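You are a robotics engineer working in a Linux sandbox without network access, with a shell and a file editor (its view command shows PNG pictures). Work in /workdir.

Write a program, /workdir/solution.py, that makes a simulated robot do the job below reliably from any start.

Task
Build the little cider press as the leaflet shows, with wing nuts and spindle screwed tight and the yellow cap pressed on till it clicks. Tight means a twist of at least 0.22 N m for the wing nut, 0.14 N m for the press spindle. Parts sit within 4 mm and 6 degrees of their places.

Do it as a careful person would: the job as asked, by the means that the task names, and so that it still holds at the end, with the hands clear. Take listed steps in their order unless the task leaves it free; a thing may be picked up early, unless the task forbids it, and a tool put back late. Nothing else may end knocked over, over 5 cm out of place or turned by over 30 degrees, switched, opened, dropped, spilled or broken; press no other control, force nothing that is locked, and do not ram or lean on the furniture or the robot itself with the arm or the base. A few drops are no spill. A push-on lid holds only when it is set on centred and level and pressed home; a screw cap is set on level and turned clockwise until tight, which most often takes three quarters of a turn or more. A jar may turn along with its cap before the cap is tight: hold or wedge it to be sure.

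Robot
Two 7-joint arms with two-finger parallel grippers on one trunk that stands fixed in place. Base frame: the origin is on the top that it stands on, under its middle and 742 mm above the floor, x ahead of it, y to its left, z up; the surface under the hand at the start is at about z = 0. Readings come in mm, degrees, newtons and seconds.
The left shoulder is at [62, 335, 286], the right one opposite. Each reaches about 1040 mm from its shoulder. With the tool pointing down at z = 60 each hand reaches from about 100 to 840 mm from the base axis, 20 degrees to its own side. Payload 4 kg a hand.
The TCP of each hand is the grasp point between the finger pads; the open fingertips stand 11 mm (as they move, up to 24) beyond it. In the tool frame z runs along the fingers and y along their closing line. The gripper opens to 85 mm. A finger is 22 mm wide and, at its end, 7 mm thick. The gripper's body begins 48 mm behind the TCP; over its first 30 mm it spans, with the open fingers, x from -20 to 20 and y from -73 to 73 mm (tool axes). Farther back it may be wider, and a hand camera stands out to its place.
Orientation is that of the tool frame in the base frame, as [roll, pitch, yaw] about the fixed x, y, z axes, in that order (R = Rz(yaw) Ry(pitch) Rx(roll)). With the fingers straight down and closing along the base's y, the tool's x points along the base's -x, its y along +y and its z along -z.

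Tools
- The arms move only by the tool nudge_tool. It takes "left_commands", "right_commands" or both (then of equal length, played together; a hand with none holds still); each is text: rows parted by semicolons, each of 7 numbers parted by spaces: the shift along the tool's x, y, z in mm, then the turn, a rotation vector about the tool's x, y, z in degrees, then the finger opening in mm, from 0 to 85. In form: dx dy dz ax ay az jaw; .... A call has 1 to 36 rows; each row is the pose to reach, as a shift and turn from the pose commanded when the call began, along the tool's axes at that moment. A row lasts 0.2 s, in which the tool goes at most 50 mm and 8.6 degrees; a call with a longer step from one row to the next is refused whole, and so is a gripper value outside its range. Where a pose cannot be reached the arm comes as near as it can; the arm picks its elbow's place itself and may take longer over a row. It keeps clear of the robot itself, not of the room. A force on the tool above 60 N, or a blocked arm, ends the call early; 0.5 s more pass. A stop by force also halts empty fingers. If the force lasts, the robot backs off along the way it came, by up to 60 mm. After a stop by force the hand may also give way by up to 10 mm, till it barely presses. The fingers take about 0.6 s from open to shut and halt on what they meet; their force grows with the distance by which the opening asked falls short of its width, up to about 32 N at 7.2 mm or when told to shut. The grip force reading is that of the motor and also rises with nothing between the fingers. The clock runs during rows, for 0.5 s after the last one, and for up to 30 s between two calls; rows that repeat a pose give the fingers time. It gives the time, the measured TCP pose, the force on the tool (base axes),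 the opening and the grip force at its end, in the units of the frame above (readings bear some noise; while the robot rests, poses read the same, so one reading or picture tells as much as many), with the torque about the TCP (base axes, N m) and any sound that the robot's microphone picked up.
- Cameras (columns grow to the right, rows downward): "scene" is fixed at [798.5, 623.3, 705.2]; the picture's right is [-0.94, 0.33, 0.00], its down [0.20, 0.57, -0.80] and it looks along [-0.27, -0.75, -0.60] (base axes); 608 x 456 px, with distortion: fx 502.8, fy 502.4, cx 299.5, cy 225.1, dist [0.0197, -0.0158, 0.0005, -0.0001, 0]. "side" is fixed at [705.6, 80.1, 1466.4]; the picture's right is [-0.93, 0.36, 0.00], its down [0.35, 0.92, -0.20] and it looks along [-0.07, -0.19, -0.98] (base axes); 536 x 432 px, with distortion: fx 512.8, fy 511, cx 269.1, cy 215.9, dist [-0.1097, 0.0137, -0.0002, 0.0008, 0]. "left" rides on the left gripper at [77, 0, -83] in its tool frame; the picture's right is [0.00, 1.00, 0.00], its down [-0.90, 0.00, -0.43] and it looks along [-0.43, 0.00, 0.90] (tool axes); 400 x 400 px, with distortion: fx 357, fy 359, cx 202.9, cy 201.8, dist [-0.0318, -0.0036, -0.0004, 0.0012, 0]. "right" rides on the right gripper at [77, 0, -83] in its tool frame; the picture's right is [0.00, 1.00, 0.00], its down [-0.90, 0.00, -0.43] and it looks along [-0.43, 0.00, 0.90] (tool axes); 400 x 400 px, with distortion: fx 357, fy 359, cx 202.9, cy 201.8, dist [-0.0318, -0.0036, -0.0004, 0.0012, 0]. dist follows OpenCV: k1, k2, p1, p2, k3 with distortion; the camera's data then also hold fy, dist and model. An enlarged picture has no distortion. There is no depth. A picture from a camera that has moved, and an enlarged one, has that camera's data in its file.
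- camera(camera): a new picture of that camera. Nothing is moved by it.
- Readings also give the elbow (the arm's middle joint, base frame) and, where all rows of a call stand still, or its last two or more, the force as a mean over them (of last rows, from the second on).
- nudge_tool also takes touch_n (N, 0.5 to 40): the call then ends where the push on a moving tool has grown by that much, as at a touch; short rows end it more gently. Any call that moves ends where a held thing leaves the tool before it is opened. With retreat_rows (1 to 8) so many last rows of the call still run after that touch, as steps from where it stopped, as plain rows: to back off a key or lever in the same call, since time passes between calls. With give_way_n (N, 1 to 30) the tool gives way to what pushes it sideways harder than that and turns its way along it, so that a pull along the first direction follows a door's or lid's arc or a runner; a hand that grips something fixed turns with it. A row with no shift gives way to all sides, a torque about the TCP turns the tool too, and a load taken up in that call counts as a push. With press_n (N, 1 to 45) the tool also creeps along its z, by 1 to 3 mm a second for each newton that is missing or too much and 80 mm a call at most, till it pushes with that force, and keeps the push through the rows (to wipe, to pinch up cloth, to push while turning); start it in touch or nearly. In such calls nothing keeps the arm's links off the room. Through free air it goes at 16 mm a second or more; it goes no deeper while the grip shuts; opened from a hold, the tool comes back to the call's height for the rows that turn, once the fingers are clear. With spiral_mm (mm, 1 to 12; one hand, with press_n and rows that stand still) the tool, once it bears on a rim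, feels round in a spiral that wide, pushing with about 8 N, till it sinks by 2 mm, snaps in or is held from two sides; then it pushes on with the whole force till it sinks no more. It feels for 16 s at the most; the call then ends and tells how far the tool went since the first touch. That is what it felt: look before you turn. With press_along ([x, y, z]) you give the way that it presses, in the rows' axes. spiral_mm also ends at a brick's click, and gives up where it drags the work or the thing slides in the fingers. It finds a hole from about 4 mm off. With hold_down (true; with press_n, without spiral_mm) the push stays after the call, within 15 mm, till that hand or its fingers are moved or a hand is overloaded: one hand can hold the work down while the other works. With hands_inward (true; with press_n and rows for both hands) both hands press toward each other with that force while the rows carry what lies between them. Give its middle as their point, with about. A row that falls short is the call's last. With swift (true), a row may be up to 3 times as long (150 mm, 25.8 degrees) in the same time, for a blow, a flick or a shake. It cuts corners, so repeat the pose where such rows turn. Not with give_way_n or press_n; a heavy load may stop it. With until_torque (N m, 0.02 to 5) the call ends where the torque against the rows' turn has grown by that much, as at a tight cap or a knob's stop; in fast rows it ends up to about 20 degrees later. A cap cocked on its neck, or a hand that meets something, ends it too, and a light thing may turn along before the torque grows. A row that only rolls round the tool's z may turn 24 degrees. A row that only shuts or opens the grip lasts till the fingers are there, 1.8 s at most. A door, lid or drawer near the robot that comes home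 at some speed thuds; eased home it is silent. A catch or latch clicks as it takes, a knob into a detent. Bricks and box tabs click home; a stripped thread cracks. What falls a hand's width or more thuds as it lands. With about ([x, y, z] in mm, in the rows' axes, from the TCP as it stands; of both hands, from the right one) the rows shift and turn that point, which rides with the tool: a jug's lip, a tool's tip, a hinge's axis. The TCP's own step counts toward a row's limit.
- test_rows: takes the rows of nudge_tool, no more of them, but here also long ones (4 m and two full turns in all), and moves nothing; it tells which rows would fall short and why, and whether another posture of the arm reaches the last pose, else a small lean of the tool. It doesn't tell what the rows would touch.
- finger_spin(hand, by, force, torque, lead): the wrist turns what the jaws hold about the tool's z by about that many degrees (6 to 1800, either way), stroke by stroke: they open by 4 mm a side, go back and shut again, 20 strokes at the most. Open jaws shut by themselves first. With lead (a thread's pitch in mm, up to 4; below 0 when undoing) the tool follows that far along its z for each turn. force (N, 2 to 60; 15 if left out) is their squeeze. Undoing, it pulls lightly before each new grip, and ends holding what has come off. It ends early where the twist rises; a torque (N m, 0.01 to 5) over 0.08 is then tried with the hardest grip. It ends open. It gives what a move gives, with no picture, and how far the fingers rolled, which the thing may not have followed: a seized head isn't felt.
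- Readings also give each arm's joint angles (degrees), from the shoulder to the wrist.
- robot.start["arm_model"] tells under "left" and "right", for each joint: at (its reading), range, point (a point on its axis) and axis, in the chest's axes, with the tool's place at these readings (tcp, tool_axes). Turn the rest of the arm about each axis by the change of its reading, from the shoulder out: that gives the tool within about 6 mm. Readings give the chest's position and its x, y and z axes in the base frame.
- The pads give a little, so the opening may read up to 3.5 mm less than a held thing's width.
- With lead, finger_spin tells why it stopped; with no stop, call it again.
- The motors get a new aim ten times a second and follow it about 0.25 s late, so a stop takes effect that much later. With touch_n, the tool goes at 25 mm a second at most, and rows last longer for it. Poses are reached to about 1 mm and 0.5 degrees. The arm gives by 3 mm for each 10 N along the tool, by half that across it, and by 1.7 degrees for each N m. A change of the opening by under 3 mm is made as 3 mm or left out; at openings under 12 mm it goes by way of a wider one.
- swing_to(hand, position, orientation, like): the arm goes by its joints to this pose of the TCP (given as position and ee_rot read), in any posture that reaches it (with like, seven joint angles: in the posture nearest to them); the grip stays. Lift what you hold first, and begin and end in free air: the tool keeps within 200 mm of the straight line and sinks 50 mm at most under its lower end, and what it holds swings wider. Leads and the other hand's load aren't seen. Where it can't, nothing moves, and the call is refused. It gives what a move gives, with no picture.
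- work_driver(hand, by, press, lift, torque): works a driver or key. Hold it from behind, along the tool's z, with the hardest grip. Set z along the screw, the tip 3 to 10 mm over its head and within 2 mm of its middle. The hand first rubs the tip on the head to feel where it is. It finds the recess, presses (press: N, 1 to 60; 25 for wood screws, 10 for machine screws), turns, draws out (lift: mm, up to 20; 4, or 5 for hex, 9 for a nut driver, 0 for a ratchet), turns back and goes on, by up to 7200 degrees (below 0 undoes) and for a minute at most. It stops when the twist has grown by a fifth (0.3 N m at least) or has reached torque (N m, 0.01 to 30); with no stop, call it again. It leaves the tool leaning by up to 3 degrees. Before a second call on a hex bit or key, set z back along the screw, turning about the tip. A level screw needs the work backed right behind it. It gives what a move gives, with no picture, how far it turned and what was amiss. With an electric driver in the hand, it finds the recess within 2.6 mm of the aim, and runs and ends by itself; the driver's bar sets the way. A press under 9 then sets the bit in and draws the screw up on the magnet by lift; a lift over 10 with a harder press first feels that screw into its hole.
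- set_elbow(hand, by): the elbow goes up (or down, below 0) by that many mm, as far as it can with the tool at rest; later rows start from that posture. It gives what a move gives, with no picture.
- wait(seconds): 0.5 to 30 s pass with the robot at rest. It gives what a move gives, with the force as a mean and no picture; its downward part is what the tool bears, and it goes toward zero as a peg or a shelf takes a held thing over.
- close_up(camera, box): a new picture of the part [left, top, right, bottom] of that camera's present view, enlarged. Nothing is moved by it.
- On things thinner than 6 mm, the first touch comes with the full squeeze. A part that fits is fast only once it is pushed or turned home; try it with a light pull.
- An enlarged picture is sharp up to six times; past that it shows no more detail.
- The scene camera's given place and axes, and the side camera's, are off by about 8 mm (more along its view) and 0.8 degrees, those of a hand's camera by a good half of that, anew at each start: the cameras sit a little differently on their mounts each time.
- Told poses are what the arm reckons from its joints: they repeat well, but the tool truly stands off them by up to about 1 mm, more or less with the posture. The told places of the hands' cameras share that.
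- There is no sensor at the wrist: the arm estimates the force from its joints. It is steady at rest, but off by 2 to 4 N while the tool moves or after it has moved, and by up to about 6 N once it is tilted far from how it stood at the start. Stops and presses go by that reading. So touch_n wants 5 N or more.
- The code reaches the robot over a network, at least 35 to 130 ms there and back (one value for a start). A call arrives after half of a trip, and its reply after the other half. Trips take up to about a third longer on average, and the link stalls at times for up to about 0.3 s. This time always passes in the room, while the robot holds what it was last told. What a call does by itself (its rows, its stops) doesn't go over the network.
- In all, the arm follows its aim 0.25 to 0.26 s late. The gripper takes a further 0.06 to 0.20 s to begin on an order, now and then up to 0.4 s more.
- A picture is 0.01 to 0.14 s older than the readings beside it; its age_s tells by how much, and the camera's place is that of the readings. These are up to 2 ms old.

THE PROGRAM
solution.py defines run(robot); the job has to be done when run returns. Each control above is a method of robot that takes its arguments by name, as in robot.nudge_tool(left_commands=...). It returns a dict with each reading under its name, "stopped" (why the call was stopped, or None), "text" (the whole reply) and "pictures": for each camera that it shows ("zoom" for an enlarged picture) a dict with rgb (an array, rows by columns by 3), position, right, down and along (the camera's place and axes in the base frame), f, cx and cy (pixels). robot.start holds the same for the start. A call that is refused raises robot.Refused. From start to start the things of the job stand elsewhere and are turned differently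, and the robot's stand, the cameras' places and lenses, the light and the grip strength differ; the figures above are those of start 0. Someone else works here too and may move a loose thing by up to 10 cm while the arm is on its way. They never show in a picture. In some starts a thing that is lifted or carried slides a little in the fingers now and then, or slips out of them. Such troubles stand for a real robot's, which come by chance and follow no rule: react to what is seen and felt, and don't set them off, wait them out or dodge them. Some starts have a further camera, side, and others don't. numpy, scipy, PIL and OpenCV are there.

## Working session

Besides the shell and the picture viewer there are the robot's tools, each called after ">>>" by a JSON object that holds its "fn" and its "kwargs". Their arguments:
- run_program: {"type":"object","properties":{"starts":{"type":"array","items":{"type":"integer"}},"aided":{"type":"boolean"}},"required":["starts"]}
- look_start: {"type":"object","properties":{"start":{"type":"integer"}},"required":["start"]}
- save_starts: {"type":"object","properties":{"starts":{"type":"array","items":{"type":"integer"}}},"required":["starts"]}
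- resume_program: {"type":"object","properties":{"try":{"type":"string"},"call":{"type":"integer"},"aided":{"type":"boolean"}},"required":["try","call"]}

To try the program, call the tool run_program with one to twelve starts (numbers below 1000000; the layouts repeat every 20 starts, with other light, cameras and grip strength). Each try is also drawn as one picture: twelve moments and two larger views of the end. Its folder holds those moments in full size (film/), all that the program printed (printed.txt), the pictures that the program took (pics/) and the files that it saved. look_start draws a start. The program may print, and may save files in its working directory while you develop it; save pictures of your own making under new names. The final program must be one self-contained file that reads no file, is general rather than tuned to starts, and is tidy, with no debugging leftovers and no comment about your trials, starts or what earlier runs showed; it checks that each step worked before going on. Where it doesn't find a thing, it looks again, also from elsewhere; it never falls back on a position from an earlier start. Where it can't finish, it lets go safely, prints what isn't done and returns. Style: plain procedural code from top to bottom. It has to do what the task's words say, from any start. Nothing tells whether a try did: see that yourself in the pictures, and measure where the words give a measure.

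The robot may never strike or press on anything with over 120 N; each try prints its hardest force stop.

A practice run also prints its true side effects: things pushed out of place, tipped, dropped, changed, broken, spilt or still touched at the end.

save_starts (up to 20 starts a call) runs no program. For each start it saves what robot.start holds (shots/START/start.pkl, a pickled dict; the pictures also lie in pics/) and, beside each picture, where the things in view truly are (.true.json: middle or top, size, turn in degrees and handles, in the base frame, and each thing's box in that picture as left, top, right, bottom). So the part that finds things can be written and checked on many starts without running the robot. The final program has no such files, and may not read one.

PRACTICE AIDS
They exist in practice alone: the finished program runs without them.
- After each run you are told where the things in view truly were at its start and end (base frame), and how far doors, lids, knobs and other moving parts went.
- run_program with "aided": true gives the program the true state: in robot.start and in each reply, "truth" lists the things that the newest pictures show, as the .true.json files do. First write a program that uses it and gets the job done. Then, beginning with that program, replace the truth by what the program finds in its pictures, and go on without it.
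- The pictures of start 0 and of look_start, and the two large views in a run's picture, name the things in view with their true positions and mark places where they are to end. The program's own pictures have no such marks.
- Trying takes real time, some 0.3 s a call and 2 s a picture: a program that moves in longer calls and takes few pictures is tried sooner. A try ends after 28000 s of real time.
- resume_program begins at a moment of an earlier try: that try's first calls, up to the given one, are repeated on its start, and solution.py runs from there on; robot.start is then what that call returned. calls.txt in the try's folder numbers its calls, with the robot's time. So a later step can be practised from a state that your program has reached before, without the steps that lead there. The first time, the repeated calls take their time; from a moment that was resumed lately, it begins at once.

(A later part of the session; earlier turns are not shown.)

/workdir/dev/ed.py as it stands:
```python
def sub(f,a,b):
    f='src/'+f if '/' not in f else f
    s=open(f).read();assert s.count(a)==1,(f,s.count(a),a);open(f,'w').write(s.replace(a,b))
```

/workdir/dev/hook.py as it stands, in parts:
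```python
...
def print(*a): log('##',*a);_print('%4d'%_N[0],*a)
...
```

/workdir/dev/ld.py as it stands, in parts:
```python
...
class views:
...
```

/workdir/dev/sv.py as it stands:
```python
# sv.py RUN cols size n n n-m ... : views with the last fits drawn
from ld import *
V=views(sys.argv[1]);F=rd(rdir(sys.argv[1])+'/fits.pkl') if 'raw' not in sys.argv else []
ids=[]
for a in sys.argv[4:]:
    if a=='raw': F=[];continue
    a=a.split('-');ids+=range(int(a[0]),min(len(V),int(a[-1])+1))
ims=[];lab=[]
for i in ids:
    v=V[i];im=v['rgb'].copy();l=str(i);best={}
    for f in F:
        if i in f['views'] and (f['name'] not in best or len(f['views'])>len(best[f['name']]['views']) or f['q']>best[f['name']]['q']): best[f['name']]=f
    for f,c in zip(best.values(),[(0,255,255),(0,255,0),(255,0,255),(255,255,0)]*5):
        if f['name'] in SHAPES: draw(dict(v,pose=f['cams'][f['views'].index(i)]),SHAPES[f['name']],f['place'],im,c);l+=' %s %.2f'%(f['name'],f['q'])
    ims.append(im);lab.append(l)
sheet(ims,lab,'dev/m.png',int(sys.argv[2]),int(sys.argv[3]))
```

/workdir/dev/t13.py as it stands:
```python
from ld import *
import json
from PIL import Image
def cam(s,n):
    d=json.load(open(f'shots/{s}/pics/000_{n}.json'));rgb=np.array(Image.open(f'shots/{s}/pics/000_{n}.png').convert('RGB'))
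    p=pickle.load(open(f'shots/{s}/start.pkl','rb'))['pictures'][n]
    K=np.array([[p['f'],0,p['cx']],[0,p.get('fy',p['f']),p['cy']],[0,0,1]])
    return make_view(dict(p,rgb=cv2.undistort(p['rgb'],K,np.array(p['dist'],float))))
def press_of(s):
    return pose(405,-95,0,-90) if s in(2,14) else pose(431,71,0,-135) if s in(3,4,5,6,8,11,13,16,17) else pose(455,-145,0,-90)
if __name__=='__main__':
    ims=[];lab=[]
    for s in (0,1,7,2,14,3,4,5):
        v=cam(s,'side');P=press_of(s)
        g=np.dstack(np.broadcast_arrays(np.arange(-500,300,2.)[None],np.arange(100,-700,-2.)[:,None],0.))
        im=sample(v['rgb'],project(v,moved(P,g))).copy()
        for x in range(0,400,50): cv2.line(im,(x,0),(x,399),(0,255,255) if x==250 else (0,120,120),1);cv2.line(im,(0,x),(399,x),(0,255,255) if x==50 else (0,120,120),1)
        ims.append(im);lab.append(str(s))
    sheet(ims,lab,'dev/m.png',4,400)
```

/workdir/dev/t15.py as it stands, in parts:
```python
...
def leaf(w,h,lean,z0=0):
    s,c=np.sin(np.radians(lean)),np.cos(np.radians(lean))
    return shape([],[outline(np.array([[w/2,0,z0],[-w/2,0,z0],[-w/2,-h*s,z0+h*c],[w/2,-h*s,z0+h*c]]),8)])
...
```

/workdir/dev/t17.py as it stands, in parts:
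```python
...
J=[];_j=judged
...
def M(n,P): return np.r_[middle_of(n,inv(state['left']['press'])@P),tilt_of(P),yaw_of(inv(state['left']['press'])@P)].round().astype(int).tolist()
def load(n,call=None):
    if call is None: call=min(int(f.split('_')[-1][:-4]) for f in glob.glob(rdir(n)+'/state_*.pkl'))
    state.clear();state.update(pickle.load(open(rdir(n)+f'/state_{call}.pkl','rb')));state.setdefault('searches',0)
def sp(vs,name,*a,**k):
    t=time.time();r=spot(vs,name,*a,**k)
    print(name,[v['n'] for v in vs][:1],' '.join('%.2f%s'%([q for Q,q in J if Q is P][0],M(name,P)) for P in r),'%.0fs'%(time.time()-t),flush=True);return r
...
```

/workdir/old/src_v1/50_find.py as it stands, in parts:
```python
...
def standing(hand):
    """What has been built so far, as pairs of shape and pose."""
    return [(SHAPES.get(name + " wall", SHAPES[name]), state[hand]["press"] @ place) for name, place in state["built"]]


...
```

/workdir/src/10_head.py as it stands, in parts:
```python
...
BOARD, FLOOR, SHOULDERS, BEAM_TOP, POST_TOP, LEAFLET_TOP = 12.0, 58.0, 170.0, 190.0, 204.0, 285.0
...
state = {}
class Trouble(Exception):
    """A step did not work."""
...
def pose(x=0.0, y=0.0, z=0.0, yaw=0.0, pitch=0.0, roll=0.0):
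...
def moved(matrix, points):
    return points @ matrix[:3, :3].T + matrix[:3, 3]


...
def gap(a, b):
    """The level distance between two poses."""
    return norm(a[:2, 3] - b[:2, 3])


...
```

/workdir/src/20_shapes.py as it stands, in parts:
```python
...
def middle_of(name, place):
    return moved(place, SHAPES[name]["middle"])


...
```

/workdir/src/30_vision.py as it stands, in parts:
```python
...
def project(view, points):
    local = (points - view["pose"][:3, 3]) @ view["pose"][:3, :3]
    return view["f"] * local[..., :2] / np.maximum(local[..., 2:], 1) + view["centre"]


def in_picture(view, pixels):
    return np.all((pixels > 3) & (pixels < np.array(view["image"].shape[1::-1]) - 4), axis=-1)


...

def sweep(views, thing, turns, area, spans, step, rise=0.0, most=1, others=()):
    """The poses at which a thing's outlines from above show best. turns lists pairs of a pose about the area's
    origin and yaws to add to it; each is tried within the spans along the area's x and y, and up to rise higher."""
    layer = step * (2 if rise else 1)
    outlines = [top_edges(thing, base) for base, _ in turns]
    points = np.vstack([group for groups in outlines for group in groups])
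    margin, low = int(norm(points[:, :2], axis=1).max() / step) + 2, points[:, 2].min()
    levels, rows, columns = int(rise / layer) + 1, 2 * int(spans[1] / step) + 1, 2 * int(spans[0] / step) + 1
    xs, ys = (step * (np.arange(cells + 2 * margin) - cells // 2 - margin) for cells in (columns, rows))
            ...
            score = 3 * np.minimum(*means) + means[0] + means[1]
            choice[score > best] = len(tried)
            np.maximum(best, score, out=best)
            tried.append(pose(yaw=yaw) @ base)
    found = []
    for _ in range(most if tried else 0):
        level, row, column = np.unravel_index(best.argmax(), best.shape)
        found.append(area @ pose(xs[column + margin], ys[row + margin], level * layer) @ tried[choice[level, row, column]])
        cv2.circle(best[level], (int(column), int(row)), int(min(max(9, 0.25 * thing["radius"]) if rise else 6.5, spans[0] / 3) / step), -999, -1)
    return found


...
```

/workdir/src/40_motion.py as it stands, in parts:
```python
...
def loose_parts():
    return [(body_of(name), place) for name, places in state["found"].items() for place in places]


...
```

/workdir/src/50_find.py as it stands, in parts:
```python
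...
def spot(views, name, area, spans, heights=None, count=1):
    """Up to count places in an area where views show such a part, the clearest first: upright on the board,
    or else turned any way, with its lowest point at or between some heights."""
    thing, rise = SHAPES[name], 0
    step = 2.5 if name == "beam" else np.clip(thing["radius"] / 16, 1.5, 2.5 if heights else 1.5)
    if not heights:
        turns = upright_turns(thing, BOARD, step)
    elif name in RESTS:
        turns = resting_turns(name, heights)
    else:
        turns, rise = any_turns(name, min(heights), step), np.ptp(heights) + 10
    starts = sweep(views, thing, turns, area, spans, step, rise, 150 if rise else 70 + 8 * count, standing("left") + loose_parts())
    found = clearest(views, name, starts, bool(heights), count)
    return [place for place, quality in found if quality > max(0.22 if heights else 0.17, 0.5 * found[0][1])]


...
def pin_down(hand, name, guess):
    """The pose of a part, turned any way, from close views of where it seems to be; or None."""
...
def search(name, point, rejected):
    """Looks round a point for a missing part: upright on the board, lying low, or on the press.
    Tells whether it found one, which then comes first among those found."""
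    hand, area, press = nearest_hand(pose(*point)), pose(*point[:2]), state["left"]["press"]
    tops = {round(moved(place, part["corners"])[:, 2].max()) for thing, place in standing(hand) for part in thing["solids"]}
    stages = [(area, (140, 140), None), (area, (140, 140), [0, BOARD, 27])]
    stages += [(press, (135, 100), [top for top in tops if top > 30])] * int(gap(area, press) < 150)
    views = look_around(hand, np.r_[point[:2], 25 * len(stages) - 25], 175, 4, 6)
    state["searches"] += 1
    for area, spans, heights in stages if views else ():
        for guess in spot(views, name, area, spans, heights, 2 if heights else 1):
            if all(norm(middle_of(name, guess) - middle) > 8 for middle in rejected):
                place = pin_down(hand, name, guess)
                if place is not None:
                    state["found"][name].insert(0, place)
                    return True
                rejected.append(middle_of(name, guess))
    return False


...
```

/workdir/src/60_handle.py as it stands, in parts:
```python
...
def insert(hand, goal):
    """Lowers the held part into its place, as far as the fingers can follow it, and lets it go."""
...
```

```bash
cd /workdir && cat > dev/e2.py <<'EOF'
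from ed import sub
sub('src/30_vision.py','''int(min(max(9, 0.25 * thing["radius"]) if rise else 6.5, spans[0] / 3) / step), -999, -1)''','''int(min(apart or max(9, thing["radius"] / 4), spans[0] / 3) / step), -999, -1)''')
sub('src/30_vision.py','''most=1, others=()):''','''most=1, others=(), apart=None):''')
sub('src/50_find.py','''    starts = sweep(views, thing, turns, area, spans, step, rise, 150 if rise else 70 + 8 * count, standing("left") + loose_parts())
''','''    starts = sweep(views, thing, turns, area, spans, step, rise, 150 if rise or count > 2 else 80,
                   standing("left") + loose_parts(), None if rise else 6.5)
''')
sub('src/60_handle.py','''        state["found"][name].insert(0, place)
        raise Trouble(f"the {name} has shifted")''','''        state["found"][name].insert(0, place)
        state["trail"] = None
        raise Trouble(f"the {name} has shifted")''')
EOF
PYTHONPATH=dev python3 dev/e2.py; grep -n "FORCED\|pin_down\|inspect\|Trying" runs/022_start0/log.txt | sed -n 1,30p | cut -c1-230; echo;  grep -n "FORCED\|pin_down\|inspect\|Trying\|spot" runs/022_start4/log.txt | sed -n 12,70p | cut -c1-200
```

```text
17: 119  223.0 inspect right stave [ 558.9 -345.5   12.     0.1    0.    -0. ] d [ 0.2  0.1 -0.  -0.   0.   0.6] v[33] q0.78 0.78 0.39 
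18: 123  226.8 inspect right stave [ 559.1 -345.4   12.     0.1    0.    -0. ] d [ 0.2  0.2 -0.  -0.   0.   0.1] v[34] q0.80 0.80 0.30 
25: 139  252.2 inspect right stave [ 627.  -345.6   12.    -0.1    0.    -0. ] d [ 0.4  0.1 -0.  -0.   0.   0.1] v[37] q0.75 0.75 0.30 
26: 143  255.8 inspect right stave [ 626.9 -345.5   12.     0.     0.    -0. ] d [-0.1  0.1 -0.  -0.   0.   0.1] v[38] q0.79 0.79 0.12 
27: 146  260.0 FORCED DROP stave [ 600. -324.  108.] None
28: 146  260.0 ## Trying again: forced drop.
31: 167  294.3 pin_down stave None v[43, 44, 45] best 0.21 raw 0.35 
33: 176  330.9 pin_down stave None v[46, 47, 48] best 0.34 raw 0.34 
34: 185  349.0 pin_down stave None v[49, 50, 51] best 0.00 raw 0.06 
35: 194  366.2 pin_down stave None v[52, 53, 54] best 0.00 raw 0.13 
38: 215  402.1 pin_down stave None v[59, 60, 61] best 0.28 raw 0.34 
40: 224  440.3 pin_down stave None v[62, 63, 64] best 0.00 raw 0.70 cpu 3
41: 233  459.3 pin_down stave None v[65, 66, 67] best 0.00 raw 0.02 
42: 242  476.9 pin_down stave None v[68, 69, 70] best 0.00 raw 0.14 
45: 263  513.2 pin_down stave None v[75, 76, 77] best -0.00 raw 0.06 
47: 272  558.5 pin_down stave None v[78, 79, 80] best 0.20 raw 0.53 
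48: 281  574.4 pin_down stave None v[81, 82, 83] best 0.23 raw 0.28 
49: 290  592.0 pin_down stave None v[84, 85, 86] best 0.00 raw 0.10 
52: 311  630.9 pin_down stave None v[91, 92, 93] best 0.22 raw 0.24 cpu 3
54: 320  674.8 pin_down stave None v[94, 95, 96] best -0.00 raw 0.24 
57: 341  710.7 pin_down stave None v[101, 102, 103] best 0.29 raw 0.32 
59: 350  746.9 pin_down stave None v[104, 105, 106] best 0.27 raw 0.37 
60: 359  764.4 pin_down stave None v[107, 108, 109] best -0.00 raw 0.11 
64: 380  829.1 pin_down stave None v[114, 115, 116] best 0.29 raw 0.59 cpu 3
65: 389  845.8 pin_down stave None v[117, 118, 119] best 0.23 raw 0.37 cpu 3
66: 398  864.1 pin_down stave None v[120, 121, 122] best 0.00 raw 0.62 cpu 3
69: 419  904.2 pin_down stave None v[127, 128, 129] best 0.22 raw 0.29 cpu 3
73: 435  958.2 pin_down stave None v[134] best 0.19 raw 0.24 
75: 444  997.6 pin_down stave None v[135, 136, 137] best 0.00 raw 0.46 cpu 3
78: 468 1047.2 pin_down stave None v[142, 143, 144] best -0.00 raw 0.09 cpu 3

17: 121  228.7 inspect left plate [ 561.2  265.1   12.  -133.5   -0.     0. ] d [ 0.9  0.2  0.   0.  -0.  -0. ] v[33] q0.83 0.83 0.31 
18: 125  233.0 inspect left plate [ 561.2  264.8   12.  -133.5   -0.1    0. ] d [ 0.2  0.3  0.   0.  -0.  -0. ] v[34] q0.68 0.68 0.22 
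19: 128  237.7 FORCED DROP plate [539. 232. 217.] thud
20: 128  237.7 ## Trying again: forced drop.
22: 140  255.7 spot plate v[35, 36, 37, 38] 0.68[-204, -40, 41, 0] cpu 4
23: 149  273.7 pin_down plate ([-204, -40, 41, 0], array([547.1, 244.1,  12. , 156. ,   0. ,   0. ])) v[39, 40, 41] best 0.81 raw 0.81 
26: 153  284.1 inspect left plate [546.7 244.7  12.  156.   -0.   -0. ] d [ 0.6 -0.4  0.  -0.  -0.   0. ] v[42] q0.79 0.79 0.29 
27: 157  288.2 inspect left plate [546.5 245.2  12.  156.   -0.1  -0. ] d [ 0.3 -0.3  0.  -0.  -0.  -0. ] v[43] q0.74 0.74 0.28 
36: 176  325.7 inspect left block [ 646.7  371.7   12.  -135.     0.     0. ] d [ 0.6 -0.1 -0.   0.   0.  -0.1] v[47] q0.88 0.88 0.31 
37: 180  329.8 inspect left block [ 646.5  371.4   12.  -134.9    0.     0. ] d [ 0.4  0.1 -0.  -0.   0.   0.1] v[48] q0.88 0.88 0.36 
38: 183  335.9 FORCED DROP block [481. 139. 250.] thud
39: 183  335.9 ## Trying again: forced drop.
41: 195  354.0 spot block v[49, 50, 51, 52]  cpu 3
42: 195  354.0 spot block v[49, 50, 51, 52] 0.23[83, -40, 83, 114] cpu 132
43: 204  398.6 pin_down block None v[53, 54, 55] best 0.00 raw 0.11 cpu 5
45: 216  420.4 spot block v[56, 57, 58, 59]  
46: 216  420.4 spot block v[56, 57, 58, 59] 0.33[-155, -34, 154, 148] 0.32[-149, 5, 158, 97] 0.26[-150, -7, 140, 95] cpu 117
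47: 225  465.3 pin_down block None v[60, 61, 62] best 0.00 raw 0.10 cpu 6
48: 234  485.2 pin_down block None v[63, 64, 65] best 0.16 raw 0.16 cpu 6
49: 243  505.3 pin_down block None v[66, 67, 68] best 0.17 raw 0.17 cpu 6
51: 255  528.1 spot block v[69, 70, 71, 72] 0.46[-297, 0, 40, 0] cpu 3
52: 264  546.2 pin_down block ([-297, 0, 40, 180], array([ 641. ,  281.2,   68. , -142. ,   -0.4,  180. ])) v[73, 74, 75] best 0.90 raw 0.90 cpu 7
56: 269  570.1 inspect right block [ 639.9  279.4   68.  -141.9   -0.4  180. ] d [ 1.9 -0.7  0.   0.   0.  -0.1] v[76] q0.72 0.87 0.19 
57: 273  575.1 inspect right block [ 640.   279.8   68.  -141.8   -0.4  180. ] d [-0.3  0.2  0.  -0.  -0.  -0. ] v[77] q1.03 1.04 0.35 
58: 275  577.6 ## Trying again: the block needs another grip.
67: 297  621.1 spot block v[78, 79, 80, 81] 0.18[-308, -40, 40, 0] cpu 3
68: 306  638.5 pin_down block ([-303, -32, 46, 90], array([ 615.7,  281. ,   46.1,  -57.5,   89.9, -132.8])) v[82, 83, 84] best 0.71 raw 0.71 cpu 7
72: 309  651.8 inspect left block [ 615.9  281.    46.1  -61.1   89.9 -136.2] d [-0.  -0.2  0.   0.2  0.   0. ] v[85] q0.79 0.79 0.39 
73: 313  656.6 inspect left block [ 615.8  280.9   46.1  -61.9   89.9 -136.7] d [ 0.   0.1 -0.1  0.3  0.  -0. ] v[86] q1.01 1.01 0.72 
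74: 315  659.7 ## Trying again: the block needs another grip.
80: 331  688.3 spot block v[87, 88, 89, 90] 0.87[-300, -30, 40, 0] cpu 3
81: 340  705.7 pin_down block ([-300, -31, 40, 0], array([621.7, 305.3,  12. ,  75.2,   0. ,   0. ])) v[91, 92, 93] best 0.84 raw 0.84 cpu 7
84: 344  721.7 inspect left block None d None v[94] q-0.02 0.03 0.04 
85: 344  721.7 ## Trying again: the block is not where it was seen.
87: 356  738.9 spot block v[95, 96, 97, 98] 0.88[-212, -1, 40, 0] cpu 3
88: 365  756.4 pin_down block ([-212, -1, 40, 0], array([580.6, 221.7,  12. ,  74.1,   0. ,   0. ])) v[99, 100, 101] best 0.85 raw 0.85 cpu 8
91: 368  767.9 inspect left block [580.6 221.6  12.   74.    0.   -0. ] d [-0.1 -0.1 -0.  -0.   0.  -0.1] v[102] q0.84 0.84 0.15 
92: 372  772.0 inspect left block [580.5 221.4  12.   73.8   0.   -0. ] d [-0.3  0.1 -0.  -0.   0.  -0.2] v[103] q0.79 0.79 0.16 
100: 393  811.1 inspect left beam [ 544.3  -42.    12.  -135.     0.    -0. ] d [-0.2 -0.1 -0.  -0.   0.   0. ] v[107] q1.13 1.13 0.36 
101: 397  815.2 inspect left beam [ 544.6  -41.8   12.  -134.9    0.    -0. ] d [-0.4  0.  -0.  -0.  -0.   0. ] v[108] q0.98 0.98 0.14 
102: 400  820.8 FORCED DROP beam [470.  34. 231.] None
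103: 400  820.8 ## Trying again: forced drop.
105: 412  838.4 spot beam v[109, 110, 111, 112] 0.94[1, 147, 22, 0] cpu 4
106: 421  856.4 pin_down beam ([1, 147, 22, 0], array([535.1, -33.3,  12. ,  44.7,   0. ,   0. ])) v[113, 114, 115] best 0.99 raw 0.99 
109: 424  861.1 inspect left beam [535.  -33.3  12.   44.6  -0.    0. ] d [-0.1  0.1 -0.   0.  -0.  -0. ] v[116] q1.12 1.12 0.32 
110: 428  865.2 inspect left beam [535.3 -33.2  12.   44.7  -0.    0. ] d [ 0.3 -0.1 -0.   0.   0.   0. ] v[117] q1.00 1.00 0.20 
118: 447  897.2 inspect left nut None d None v[121] q0.28 0.25 0.14 
119: 447  897.2 ## Trying again: the nut is not where it was seen.
121: 459  916.2 spot nut v[122, 123, 124, 125] 0.21[-275, 150, 23, 0] cpu 3
122: 468  934.1 pin_down nut None v[126, 127, 128] best 0.34 raw 0.34 cpu 8
123: 468  934.1 spot nut v[122, 123, 124, 125] 0.29[-275, 150, 23, 2] 0.23[-350, 151, 27, 2] 0.21[-229, 175, 16, 93] 0.17[-133, 100, 38, 69] cpu 180
124: 477  978.2 pin_down nut None v[129, 130, 131] best 0.41 raw 0.41 cpu 7
125: 486  996.7 pin_down nut ([-350, 151, 25, 8], array([783.6, 213.1,  14.1,  49.2,   2.3,   7.4])) v[132, 133, 134] best 0.56 raw 0.56 cpu 7
128: 489 1006.2 inspect left nut [783.5 213.4  14.1  49.3   2.3   7.4] d [ 0.1  0.2 -0.   0.   0.   0.1] v[135] q0.52 0.49 0.03 
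129: 493 1010.5 inspect left nut None d None v[136] q0.43 0.43 0.08 
130: 495 1013.4 ## Trying again: the nut was not gripped.
132: 504 1023.4 spot nut v[137, 138, 139] 0.43[-275, 151, 23, 0] 
133: 513 1043.9 pin_down nut ([-275, 151, 23, 0], array([732. , 159.4,  12. ,  45.2,   0. ,   0. ])) v[140, 141, 142] best 0.74 raw 0.74 cpu 8
136: 517 1060.0 inspect left nut [731.6 158.9  12.   45.5  -0.   -0. ] d [-0.7 -0.1  0.  -0.  -0.   0.3] v[143] q0.78 0.78 0.16 
```

```bash
cd /workdir && for s in 1 2 3 4 5; do echo == $s; grep -n "FORCED\|slipped\|pin_down [a-z]* (\|search" runs/022_start$s/log.txt | head -24 | cut -c1-170; done; ls runs/022_start4/state_* runs/022_start3/state_* runs/022_start5/state_* | tr '\n' ' ' | sed 's/runs.022_start//g'
```

```text
== 1
19: 127  243.9 FORCED DROP plate [442. -82. 252.] thud
27: 166  327.8 search plate [-63. -14. 252.] missing 1 cpu 24
33: 205  411.4 search plate [  0. -40.   0.] missing 1 cpu 25
39: 246  505.0 search plate [-200.  -40.    0.] missing 1 cpu 25
45: 288  594.1 search plate [  0. 150.   0.] missing 1 cpu 19
49: 311  651.4 search plate [-200.  150.    0.] missing 1 cpu 16
52: 324  677.3 search plate [   0. -230.    0.] missing 1 cpu 18
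55: 339  726.4 search plate [-200. -230.    0.] missing 1 cpu 14
62: 389  846.3 search plate [200. -40.   0.] missing 1 cpu 27
68: 428  933.0 search plate [200. 150.   0.] missing 1 cpu 24
71: 442  960.9 search plate [-400.  -40.    0.] missing 1 cpu 15
74: 456 1000.0 search plate [ 200. -230.    0.] missing 1 cpu 16
78: 479 1073.6 search plate [-400.  150.    0.] missing 1 cpu 19
82: 501 1128.6 search plate [-400. -230.    0.] missing 1 cpu 18
89: 551 1240.2 search plate [400. -40.   0.] missing 1 cpu 29
95: 590 1325.2 search plate [400. 150.   0.] missing 1 cpu 25
98: 602 1345.4 search plate [ 400. -230.    0.] missing 1 cpu 18
104: 613 1382.6 FORCED DROP block [423.  52. 118.] None
108: 634 1419.3 pin_down block ([-261, -42, 40, 0], array([413.7, 116.4,  12. , -89.6,   0. ,   0. ])) v[192, 193, 194] best 0.86 raw 0.86 cpu 7
109: 634 1419.3 search block [-196.  -32.  118.] missing 0 cpu 11
121: 690 1550.3 pin_down block ([-5, -1, 86, 0], array([ 455. , -140.2,   58.7,   90. ,    0. ,    0. ])) v[207, 208, 209] best 0.83 raw 0.83 cpu 8
122: 690 1550.3 search block [  0.   0. 100.] missing 0 cpu 95
134: 748 1689.0 pin_down block ([1, -1, 86, 0], array([ 454.3, -145.4,   58.2,   89.9,    0. ,    0. ])) v[222, 223, 224] best 0.86 raw 0.86 cpu 8
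135: 748 1689.0 search block [  0.   0. 100.] missing 0 cpu 85
== 2
19: 127  240.5 FORCED DROP plate [367.  89. 212.] None
23: 151  287.6 pin_down plate ([-196, -40, 41, 0], array([365.1, 101.8,  12. , -49.2,   0. ,   0. ])) v[39, 40, 41] best 0.82 raw 0.82 
24: 151  287.6 search plate [-184.  -38.  212.] missing 0 cpu 6
38: 184  347.2 FORCED DROP block [397. -39. 249.] thud
45: 208  420.5 search block [-56.  -8. 249.] missing 1 cpu 135
50: 239  510.6 search block [  0. -40.   0.] missing 1 cpu 144
54: 263  588.8 search block [-200.  -40.    0.] missing 1 cpu 143
57: 277  622.0 search block [  0. 150.   0.] missing 1 cpu 145
60: 291  677.2 search block [-200.  150.    0.] missing 1 cpu 65
64: 316  786.0 search block [   0. -230.    0.] missing 1 cpu 72
69: 342  874.9 search block [200. -40.   0.] missing 1 cpu 155
73: 368  959.5 search block [-200. -230.    0.] missing 1 cpu 65
79: 409 1084.0 search block [200. 150.   0.] missing 1 cpu 77
81: 414 1109.3   send travel<search left 14 [ 172.4 -190.9  327.6 -168.2   -5.   180. ] e [ -5.5 100.  -70.9   2.6  -1.  -26.5] F [ 3.4 -0.7 -0.3] T [0.1  0.57 0.13] w 85
82: 415 1110.1   send travel<search left 4 [ 172.5 -192.3  326.5 -168.6   -5.  -180. ] e [ -6.1  98.7 -69.9   2.5  -1.  -26.1] F [ 2.1 -0.3 -0.1] T [0.02 0.32 0.2 ] w 85.
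87: 430 1139.9 search block [-56.  -8. 249.] missing 1 cpu 116
91: 452 1232.4 search block [  0. -40.   0.] missing 1 cpu 125
95: 477 1311.0 search block [-200.  -40.    0.] missing 1 cpu 126
98: 492 1345.6 search block [  0. 150.   0.] missing 1 cpu 123
102: 515 1445.8 search block [-200.  150.    0.] missing 1 cpu 56
107: 549 1546.7 search block [   0. -230.    0.] missing 1 cpu 61
112: 579 1635.4 search block [200. -40.   0.] missing 1 cpu 134
116: 604 1716.2 search block [-200. -230.    0.] missing 1 cpu 58
122: 646 1837.7 search block [200. 150.   0.] missing 1 cpu 69
== 3
26: 147  257.2 FORCED DROP stave [395. -27. 274.] None
34: 186  358.9 search stave [ 95.  43. 274.] missing 1 cpu 63
37: 210  435.7 pin_down stave ([105, 54, 84, 0], array([395.5, -41.9,  31.9, 132.2,   0. ,   0. ])) v[56, 57, 58] best 0.74 raw 0.74 
38: 210  435.7 search stave [  0. -40.   0.] missing 0 cpu 54
49: 239  474.2 FORCED DROP stave [381. -38. 274.] thud
54: 263  546.5 pin_down stave ([198, 55, 19, 89], array([363.8, -67.8,  18.2, -40.3,  -0.8,  89.4])) v[69, 70, 71] best 0.72 raw 0.80 cpu 3
55: 263  546.5 search stave [113.  41. 274.] missing 0 cpu 53
65: 301  657.4 pin_down stave ([199, 55, 19, 89], array([364. , -68.2,  18.1, -40.2,  -0.4,  89.3])) v[79, 80, 81] best 0.71 raw 0.77 cpu 3
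66: 301  657.4 search stave [198.  55.  19.] missing 0 cpu 56
76: 339  764.1 pin_down stave ([199, 55, 19, 89], array([364. , -68.4,  18.1, -40.2,  -0.6,  89.4])) v[89, 90, 91] best 0.69 raw 0.74 cpu 3
77: 339  764.1 search stave [199.  55.  19.] missing 0 cpu 60
86: 376  871.7 pin_down stave ([198, 55, 19, 90], array([363.6, -67.7,  18.9, -40.2,  -0.8,  90. ])) v[99, 100, 101] best 0.78 raw 0.84 cpu 4
87: 376  871.7 search stave [199.  55.  19.] missing 0 cpu 63
96: 413  979.2 pin_down stave ([198, 55, 19, 89], array([363.7, -67.6,  18.4, -40.3,  -0.4,  89.5])) v[109, 110, 111] best 0.78 raw 0.83 cpu 3
97: 413  979.2 search stave [198.  55.  19.] missing 0 cpu 66
106: 450 1089.9 pin_down stave ([198, 55, 19, 90], array([ 296.1, -148.1,   18.7,  139.9,    2.6,   89.9])) v[119, 120, 121] best 0.72 raw 0.80 cpu 3
107: 450 1089.9 search stave [198.  55.  19.] missing 0 cpu 65
116: 486 1196.0 pin_down stave ([198, 55, 19, 90], array([364.1, -68. ,  18.1, 139.8,   0.7, -89.5])) v[129, 130, 131] best 0.70 raw 0.79 cpu 3
117: 486 1196.0 search stave [198.  55.  19.] missing 0 cpu 67
126: 524 1306.4 pin_down stave ([198, 56, 19, 90], array([ 296.6, -148.7,   18.6,  139.9,    2.5,   90. ])) v[139, 140, 141] best 0.74 raw 0.79 cpu 3
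127: 524 1306.4 search stave [198.  55.  19.] missing 0 cpu 63
136: 560 1411.5 pin_down stave ([198, 56, 19, 90], array([364.2, -68.2,  18.7, 140. ,   2.8, -89.9])) v[149, 150, 151] best 0.69 raw 0.74 cpu 3
137: 560 1411.5 search stave [198.  56.  19.] missing 0 cpu 64
147: 597 1519.9 pin_down stave ([198, 55, 19, 89], array([363.8, -67.6,  18.1, -40.2,  -0.7,  89.5])) v[159, 160, 161] best 0.78 raw 0.83 
== 4
19: 128  237.7 FORCED DROP plate [539. 232. 217.] thud
23: 149  273.7 pin_down plate ([-204, -40, 41, 0], array([547.1, 244.1,  12. , 156. ,   0. ,   0. ])) v[39, 40, 41] best 0.81 raw 0.81 
24: 149  273.7 search plate [-190.  -38.  217.] missing 0 cpu 6
38: 183  335.9 FORCED DROP block [481. 139. 250.] thud
44: 204  398.6 search block [-83. -12. 250.] missing 1 cpu 140
50: 243  505.3 search block [ -0. -40.   0.] missing 1 cpu 139
52: 264  546.2 pin_down block ([-297, 0, 40, 180], array([ 641. ,  281.2,   68. , -142. ,   -0.4,  180. ])) v[73, 74, 75] best 0.90 raw 0.90 cpu 7
53: 264  546.2 search block [-200.  -40.    0.] missing 0 cpu 10
68: 306  638.5 pin_down block ([-303, -32, 46, 90], array([ 615.7,  281. ,   46.1,  -57.5,   89.9, -132.8])) v[82, 83, 84] best 0.71 raw 0.71 cpu 7
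69: 306  638.5 search block [-300.  -29.   45.] missing 0 cpu 11
81: 340  705.7 pin_down block ([-300, -31, 40, 0], array([621.7, 305.3,  12. ,  75.2,   0. ,   0. ])) v[91, 92, 93] best 0.84 raw 0.84 cpu 7
82: 340  705.7 search block [-300.  -30.   40.] missing 0 cpu 10
88: 365  756.4 pin_down block ([-212, -1, 40, 0], array([580.6, 221.7,  12. ,  74.1,   0. ,   0. ])) v[99, 100, 101] best 0.85 raw 0.85 cpu 8
89: 365  756.4 search block [-300.  -31.   40.] missing 0 cpu 11
102: 400  820.8 FORCED DROP beam [470.  34. 231.] None
106: 421  856.4 pin_down beam ([1, 147, 22, 0], array([535.1, -33.3,  12. ,  44.7,   0. ,   0. ])) v[113, 114, 115] best 0.99 raw 0.99 
107: 421  856.4 search beam [ -0.  54. 231.] missing 0 cpu 4
125: 486  996.7 pin_down nut ([-350, 151, 25, 8], array([783.6, 213.1,  14.1,  49.2,   2.3,   7.4])) v[132, 133, 134] best 0.56 raw 0.56 cpu 7
126: 486  996.7 search nut [-275.  150.   23.] missing 0 cpu 205
133: 513 1043.9 pin_down nut ([-275, 151, 23, 0], array([732. , 159.4,  12. ,  45.2,   0. ,   0. ])) v[140, 141, 142] best 0.74 raw 0.74 cpu 8
134: 513 1043.9 search nut [-350.  151.   25.] missing 0 cpu 10
138: 524 1069.5 FORCED DROP nut [632. 153. 146.] thud
142: 545 1107.0 pin_down nut ([-223, 106, 23, 0], array([664.4, 154. ,  12. ,   7.5,   0. ,   0. ])) v[149, 150, 151] best 0.73 raw 0.73 cpu 7
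143: 545 1107.0 search nut [-199.   84.  146.] missing 0 cpu 11
== 5
19: 128  234.5 FORCED DROP plate [432.  71. 188.] thud
24: 149  285.1 pin_down plate ([-22, -6, 89, 0], array([ 442.7,   91. ,   60.1, -159.7,    0. ,    0. ])) v[39, 40, 41] best 0.78 raw 0.78 
25: 149  285.1 search plate [ -1.   0. 188.] missing 0 cpu 21
39: 193  362.1 FORCED DROP block [542. 227. 151.] None
43: 214  396.8 pin_down block ([-236, -39, 40, 0], array([570.7, 266. ,  12. ,  45.1,   0. ,   0. ])) v[56, 57, 58] best 0.91 raw 0.91 cpu 7
44: 214  396.8 search block [-189.  -32.  151.] missing 0 cpu 11
57: 248  458.9 FORCED DROP beam [450.  52. 232.] thud
61: 269  494.0 pin_down beam ([20, 146, 22, 0], array([519.7, -46.6,  12. ,  47.4,   0. ,   0. ])) v[70, 71, 72] best 1.02 raw 1.02 
62: 269  494.0 search beam [ -0.  27. 232.] missing 0 cpu 4
84: 311  565.6 FORCED DROP nut [569. 150. 232.] thud
88: 334  603.9 pin_down nut ([-168, 54, 23, 0], array([588.6, 151.7,  12. , 145.4,   0. ,   0. ])) v[86, 87, 88] best 0.77 raw 0.77 cpu 5
89: 334  603.9 search nut [-154.   41.  232.] missing 0 cpu 8
128: 443  801.4 FORCED DROP nut [409.  22. 232.] thud
133: 464  866.3 pin_down nut ([-17, 40, 85, 0], array([471.6,  54.6,  73.8, -90.4,   0. ,   0. ])) v[101, 102, 103] best 0.75 raw 0.75 cpu 8
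134: 464  866.3 search nut [ 51.  19. 232.] missing 0 cpu 1002
142: 491  973.0 pin_down nut ([-17, 40, 84, 0], array([471.6,  54.7,  73.1,  89.6,   0. ,   0. ])) v[108, 109, 110] best 0.74 raw 0.74 cpu 6
143: 491  973.0 search nut [-27.  79.  95.] missing 0 cpu 808
155: 538 1122.5 search nut [-27.  79.  95.] missing 1 cpu 854
161: 581 1240.5 search nut [  0. 150.   0.] missing 1 cpu 862
164: 605 1315.5 pin_down nut ([-24, 62, 64, 90], array([482. ,  49.7,  63.7,  63.5,   0.4,  89.9])) v[141, 142, 143] best 0.51 raw 0.51 cpu 7
165: 605 1315.5 search nut [  0. -40.   0.] missing 0 cpu 904
175: 655 1450.8 search nut [-24.  62.  64.] missing 1 cpu 895
181: 698 1571.8 search nut [  0. 150.   0.] missing 1 cpu 941
185: 732 1673.2 pin_down nut ([-24, 62, 64, 90], array([481.9,  49.7,  64.4,  63.6,  -2.6,  90.2])) v[178, 179, 180] best 0.51 raw 0.51 cpu 7
3/state_117.pkl 3/state_147.pkl 3/state_239.pkl 3/state_268.pkl 3/state_305.pkl 3/state_343.pkl 3/state_380.pkl 3/state_417.pkl 3/state_454.pkl 3/state_491.pkl 3/state_528.pkl 3/state_565.pkl 3/state_602.pkl 3/state_639.pkl 3/state_676.pkl 4/state_117.pkl 4/state_128.pkl 4/state_173.pkl 4/state_183.pkl 4/state_282.pkl 4/state_319.pkl 4/state_344.pkl 4/state_389.pkl 4/state_400.pkl 4/state_444.pkl 4/state_447.pkl 4/state_495.pkl 4/state_524.pkl 4/state_555.pkl 4/state_670.pkl 4/state_673.pkl 4/state_683.pkl 4/state_794.pkl 5/state_116.pkl 5/state_1233.pkl 5/state_128.pkl 5/state_182.pkl 5/state_193.pkl 5/state_237.pkl 5/state_248.pkl 5/state_294.pkl 5/state_297.pkl 5/state_301.pkl 5/state_311.pkl 5/state_430.pkl 5/state_433.pkl 5/state_443.pkl 5/state_469.pkl 5/state_496.pkl 5/state_610.pkl 5/state_736.pkl 5/state_774.pkl 
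```

```bash
cd /workdir && grep -n "spot\|pin_down\|FORCED\|inspect" runs/022_start4/log.txt | sed -n '/ 683 /,$p' | head -12 | cut -c1-200; grep "spot" runs/022_start1/log.txt | sed -n 12,40p | cut -c1-120;  grep "spot" runs/022_start2/log.txt | sed -n 13,36p | cut -c1-120; grep -n "spot\|pin_down\|FORCED\|inspect" runs/022_start3/log.txt | sed -n '/ 239 /,$p' | head -12 | cut -c1-200; cat dev/t14.py | head -30
```

```text
188: 683 1376.5 FORCED DROP nut [463.  49. 233.] thud
191: 695 1395.8 spot nut v[169, 170, 171, 172]  cpu 4
192: 695 1395.8 spot nut v[169, 170, 171, 172] 0.22[-31, 25, 75, 63] 0.21[-149, 52, 20, 75] 0.20[-143, 94, 29, 79] 0.18[36, 28, 83, 71] cpu 802
193: 706 1442.7 pin_down nut None v[173, 174, 175] best 0.00 raw 0.19 cpu 6
194: 715 1464.3 pin_down nut None v[176, 177, 178] best 0.00 raw 0.07 cpu 6
195: 726 1487.0 pin_down nut None v[179, 180, 181] best 0.18 raw 0.19 cpu 6
197: 738 1511.1 spot nut v[182, 183, 184, 185]  cpu 3
198: 738 1511.1 spot nut v[182, 183, 184, 185] 0.20[51, -46, 66, 97] 0.19[-109, -12, 209, 65] 0.16[141, -6, 194, 65] 0.16[112, 2, 215, 73] cpu 840
199: 747 1555.8 pin_down nut None v[186, 187, 188] best 0.16 raw 0.16 cpu 6
200: 756 1576.5 pin_down nut None v[189, 190, 191] best 0.21 raw 0.77 cpu 7
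201: 765 1598.9 pin_down nut None v[192, 193, 194] best 0.00 raw 0.09 cpu 7
203: 779 1631.5 spot nut v[195, 196, 197, 198]  cpu 3
 139  262.7 spot plate v[35, 36, 37, 38]  cpu 4
 139  262.7 spot plate v[35, 36, 37, 38] 0.28[2, -8, 71, 138] 0.26[-10, 26, 75, 137] 0.23[-12, 6, 78, 156] cpu 14
 178  346.3 spot plate v[48, 49, 50, 51]  cpu 4
 178  346.3 spot plate v[48, 49, 50, 51] 0.31[5, -8, 76, 157] 0.21[0, -29, 83, 136] 0.19[-7, 24, 71, 143] cpu 14
 219  438.9 spot plate v[61, 62, 63, 64]  cpu 4
 219  438.9 spot plate v[61, 62, 63, 64] 0.20[-323, -60, 87, 104] 0.19[-324, -65, 67, 105] 0.16[-337, -50, 73, 101] cpu 
 261  534.5 spot plate v[74, 75, 76, 77]  
 261  534.5 spot plate v[74, 75, 76, 77] 0.38[-4, 22, 78, 147] 0.26[5, 47, 80, 169] 0.25[19, 25, 71, 142] cpu 11
 302  621.5 spot plate v[87, 88, 89, 90]  cpu 3
 302  621.5 spot plate v[87, 88, 89, 90] 0.15[-286, 274, 24, 144] cpu 11
 324  677.3 spot plate v[94, 95, 96, 97]  cpu 4
 324  677.3 spot plate v[94, 95, 96, 97]  cpu 14
 339  726.4 spot plate v[98, 99, 100, 101]  cpu 3
 339  726.4 spot plate v[98, 99, 100, 101]  cpu 10
 353  765.1 spot plate v[102, 103, 104, 105] 0.18[288, -23, 41, 0] cpu 4
 362  783.2 spot plate v[102, 103, 104, 105] 0.40[275, -19, 35, 179] 0.34[288, -35, 36, 172] 0.26[284, -30, 59, 9] cpu 1
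 401  865.5 spot plate v[118, 119, 120, 121]  cpu 4
 401  865.5 spot plate v[118, 119, 120, 121] 0.27[284, 9, 46, 167] 0.19[270, 270, 85, 86] 0.18[269, 14, 68, 147] cpu 13
 442  960.9 spot plate v[131, 132, 133, 134]  cpu 3
 442  960.9 spot plate v[131, 132, 133, 134]  cpu 11
 456 1000.0 spot plate v[135, 136, 137, 138]  cpu 3
 456 1000.0 spot plate v[135, 136, 137, 138]  cpu 12
 470 1040.8 spot plate v[139, 140, 141, 142]  cpu 4
 470 1040.8 spot plate v[139, 140, 141, 142] 0.16[-280, 271, 56, 177] cpu 13
 492 1097.5 spot plate v[146, 147, 148, 149]  cpu 3
 492 1097.5 spot plate v[146, 147, 148, 149] 0.17[-361, -90, 54, 163] cpu 12
 515 1156.8 spot plate v[153, 154, 155, 156] 0.28[292, -25, 41, 0] cpu 4
 524 1175.6 spot plate v[153, 154, 155, 156] 0.43[293, -27, 38, 167] 0.31[296, -25, 58, 6] 0.26[291, -59, 33, 134] cpu 1
 563 1260.0 spot plate v[169, 170, 171, 172]  cpu 4
 198  374.0 spot block v[49, 50, 51, 52]  cpu 3
 198  374.0 spot block v[49, 50, 51, 52] 0.26[-109, -123, 40, 93] cpu 126
 220  442.7 spot block v[56, 57, 58, 59]  
 220  442.7 spot block v[56, 57, 58, 59] 0.17[-106, -122, 41, 97] 0.15[100, 41, 164, 87] cpu 128
 253  542.3 spot block v[66, 67, 68, 69]  
 253  542.3 spot block v[66, 67, 68, 69] 0.19[-108, -121, 41, 94] cpu 132
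 277  622.0 spot block v[73, 74, 75, 76]  cpu 4
 277  622.0 spot block v[73, 74, 75, 76]  cpu 141
 291  677.2 spot block v[77, 78, 79, 80]  cpu 4
 291  677.2 spot block v[77, 78, 79, 80]  cpu 61
 306  738.1 spot block v[81, 82, 83, 84]  cpu 3
 306  738.1 spot block v[81, 82, 83, 84] 0.17[-115, -110, 59, 111] cpu 61
 333  829.8 spot block v[88, 89, 90, 91]  cpu 3
 333  829.8 spot block v[88, 89, 90, 91] 0.17[120, -40, 76, 89] cpu 144
 357  912.1 spot block v[95, 96, 97, 98]  
 357  912.1 spot block v[95, 96, 97, 98] 0.31[-110, -122, 39, 89] cpu 54
 382  993.8 spot block v[102, 103, 104, 105]  cpu 4
 382  993.8 spot block v[102, 103, 104, 105] 0.24[101, 266, 49, 112] 0.21[305, 281, 32, 85] 0.21[61, 269, 63, 70] cpu 52
 430 1139.9 spot block v[115, 116, 117, 118]  
 430 1139.9 spot block v[115, 116, 117, 118]  cpu 113
 442 1186.4 spot block v[119, 120, 121, 122]  
 442 1186.4 spot block v[119, 120, 121, 122] 0.21[102, -181, 100, 96] cpu 116
 466 1263.7 spot block v[126, 127, 128, 129]  
 466 1263.7 spot block v[126, 127, 128, 129] 0.25[-108, -123, 40, 93] cpu 117
49: 239  474.2 FORCED DROP stave [381. -38. 274.] thud
52: 254  501.4 spot stave v[65, 66, 67, 68]  
53: 254  501.4 spot stave v[65, 66, 67, 68] 0.64[199, 56, 15, 88] cpu 47
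54: 263  546.5 pin_down stave ([198, 55, 19, 89], array([363.8, -67.8,  18.2, -40.3,  -0.8,  89.4])) v[69, 70, 71] best 0.72 raw 0.80 cpu 3
62: 283  595.3 spot stave v[72, 73, 74, 75] 0.34[301, 106, 64, 0] 0.28[269, 163, 65, 0] 
63: 292  612.6 pin_down stave None v[76, 77, 78] best 0.34 raw 0.41 
64: 292  612.6 spot stave v[72, 73, 74, 75] 0.65[198, 57, 19, 90] 0.39[195, 62, 41, 80] 0.34[189, -80, 23, 88] cpu 47
65: 301  657.4 pin_down stave ([199, 55, 19, 89], array([364. , -68.2,  18.1, -40.2,  -0.4,  89.3])) v[79, 80, 81] best 0.71 raw 0.77 cpu 3
73: 321  702.1 spot stave v[82, 83, 84, 85] 0.36[301, 105, 65, 0] 0.26[347, 95, 64, 0] 0.24[269, 163, 65, 0] 
74: 330  719.8 pin_down stave None v[86, 87, 88] best 0.00 raw 0.46 cpu 3
75: 330  719.8 spot stave v[82, 83, 84, 85] 0.66[198, 57, 20, 89] 0.39[193, 61, 42, 79] cpu 51
76: 339  764.1 pin_down stave ([199, 55, 19, 89], array([364. , -68.4,  18.1, -40.2,  -0.6,  89.4])) v[89, 90, 91] best 0.69 raw 0.74 cpu 3
from t13 import *
def leaf(w,h,lean,z0=0):
    s,c=np.sin(np.radians(lean)),np.cos(np.radians(lean))
    return shape([solid([[x,y,z] for x in(-w/2,w/2) for y,z in((0,z0),(-h*s,z0+h*c),(-h*s-1,z0+h*c),(-1,z0))],8)])
ims=[];lab=[]
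for s in (0,1,7,2,14,3,4,5):
    P=press_of(s);VV=[cam(s,'scene'),cam(s,'side')]
    for v in VV:
        v['slant']=4
        r=sweep([v],SHAPES['sockets'],[(np.eye(4),[-2,0,2])],P,(30,30),1.5)[0];r=fit([v],SHAPES['sockets'],r,(5,5,3,.1,.1,1),(4,3))[0]
        v['pose']=pose(*(P-r)[:3,3])@v['pose']
    best=[]
    for lean in(18,22,26,30):
        th=leaf(420,297,lean)
        st=sweep(VV,th,[(np.eye(4),np.arange(-30,31,1.))],P@pose(-200,-220),(150,100),3,most=3)
        best.append(best_fit(VV,th,st,(8,8,3,3,.1,2),reaches=(12,8,5))+(lean,th))
    R,q,lean,th=max(best,key=lambda b:b[1]);print(s,lean,P6(inv(P)@R),round(q,2),[round(b[1],2) for b in best])
    ims.append(draw(VV[0],th,R));lab.append(str(s))
sheet(ims,lab,'dev/m.png',4,450)
```

```bash
cd /workdir && cat > dev/t19.py <<'EOF'
from t17 import *
import t17,t5
def stages_of(name,point):
    area, press = pose(*point[:2]), state["left"]["press"]
    tops = {round(moved(place, part["corners"])[:, 2].max()) for thing, place in standing('left') for part in thing["solids"]}
    stages = [(area, (140, 140), None), (area, (140, 140), [0, BOARD, 27])]
    return stages+[(press, (135, 100), [top for top in tops if top > 30])] * int(gap(area, press) < 150)
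def leaflet(P): state['shunned']=[("table",np.eye(4)),("leaflet",P)]
def case(run,call,name,point,ids,pin=None,leaf=None):
    load(run,call);V=views(run);print('==',run,name)
    if leaf: leaflet(pose(leaf[0],leaf[1],0,leaf[2]))
    point=state['trail'] if point is None else moved(state['left']['press'],np.r_[point,0.])
    out=[]
    for area,spans,heights in stages_of(name,point): out+=sp([V[i] for i in ids],name,area,spans,heights,2 if heights else 1)
    if pin:
        ld.__dict__['look_around']=lambda *a,**k:[V[i] for i in pin]
        for g in out:
            if in_picture(V[pin[0]],project(V[pin[0]],middle_of(name,g))):
                t=time.time();r=pin_down('left',name,g);print(' pin',None if r is None else M(name,r),'%.2f'%max(q for _,q in J[-40:]),'%.0fs'%(time.time()-t))
                if r is not None: return r
    return out
C={'A':lambda:case('22_0',146,'stave',None,range(39,43),[46,47,48]),
'B':lambda:case('22_4',683,'nut',None,range(169,173),[199,200,201]),
'B2':lambda:case('22_4',683,'nut',(-200,-40),range(195,199),[199,200,201]),
'C':lambda:case('22_3',239,'stave',None,range(65,69),[69,70,71]),
'D':lambda:case('22_1',127,'plate',(-200,-40),range(61,65),leaf=(-200,-168,.5)),
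'D2':lambda:case('22_1',127,'plate',(-200,-230),range(98,102),leaf=(-200,-168,.5)),
'E':lambda:case('22_2',184,'block',None,range(49,53),leaf=(-125,-151,-.5)),
'F':lambda:case('22_5',443,'nut',None,range(97,101),[101,102,103]),
}
if __name__=='__main__':
    for k in sys.argv[1:]: C[k]()
EOF
(timeout 570 python3 dev/t19.py A B B2 D D2 > /tmp/a.txt 2>&1 & timeout 570 python3 dev/t19.py C E F > /tmp/b.txt 2>&1; wait; cut -c1-330 /tmp/a.txt /tmp/b.txt)
```

```text
== 22_0 stave
stave [39] 0.28[272, 178, 65, 0, 176] 3s
stave [39] 0.70[192, 161, 87, 0, -80] 20s
 pin None 0.31 4s
 pin [192, 161, 87, 0, -80] 0.81 4s
== 22_4 nut
nut [169]  5s
nut [169] 0.24[-147, 74, 19, 88, -15] 7s
nut [169] 0.27[-108, 7, 213, 5, 121] 11s
== 22_4 nut
nut [195] 0.19[-147, -78, 23, 0, -179] 4s
nut [195] 0.30[-240, 79, 38, 92, 116] 0.24[-182, 50, 36, 91, -161] 6s
== 22_1 plate
plate [61]  4s
plate [61] 0.24[-324, -65, 68, 105, 91] 10s
== 22_1 plate
plate [98]  3s
plate [98]  9s
== 22_3 stave
stave [65]  3s
stave [65] 0.64[199, 56, 15, 88, 175] 0.33[187, 58, 35, 87, 159] 18s
stave [65] 0.24[8, -2, 105, 59, 95] 36s
 pin [198, 55, 19, 89, 148] 0.72 3s
== 22_2 block
block [49] 0.30[-118, -133, 40, 0, 179] 3s
block [49] 0.68[-112, -134, 30, 89, 179] 0.36[-111, -119, 44, 91, 93] 37s
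block [49]  103s
== 22_5 nut
nut [97]  5s
nut [97] 0.25[189, 96, 32, 93, -171] 8s
nut [97] 0.56[-17, 41, 84, 1, -136] 11s
 pin [-17, 40, 85, 0, -135] 0.80 7s
```

```bash
cd /workdir && sed -n '/ 779 1631/,$p' runs/022_start4/log.txt | head -14 | cut -c1-220; timeout 100 python3 dev/sv.py 22_4 4 380 raw 169-172 195-198 199-201
```

```text
 779 1631.5 spot nut v[195, 196, 197, 198]  cpu 3
 779 1631.5 spot nut v[195, 196, 197, 198] 0.52[-128, 154, 21, 91] cpu 837
 788 1676.2 pin_down nut ([-128, 153, 22, 91], array([629.5,  42.5,  22.2, 174.6, -21. ,  91.3])) v[199, 200, 201] best 0.48 raw 0.48 cpu 6
 788 1676.2 search nut [ -0. 150.   0.] missing 0 cpu 847
 788 1676.2 plan nut 12 goals None 
 788 1676.2 plan nut 642 goals None 
 792 1699.3   send feel<drag left 12 [627.2  50.3  54.5   0.1   0.1 179.9] e [ 0.1  0.6 -7.  -0.1 -0.1 -0.1] F [-2.1  0.1  0.8] T [ 0.02 -0.09  0.13] w 0.0 stopped in row 12 (left hand): touch  
 794 1702.7 drag nut True trail [627.1   10.87  31.36] 
 794 1702.7 ## Trying again: the nut lies where the fingers cannot get at it.
 794 1702.7 ===== nut real 7678
 806 1722.5 spot nut v[202, 203, 204, 205]  
 806 1722.5 spot nut v[202, 203, 204, 205] 0.58[-129, 153, 19, 91] 0.30[-187, 163, 55, 77] cpu 871
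```

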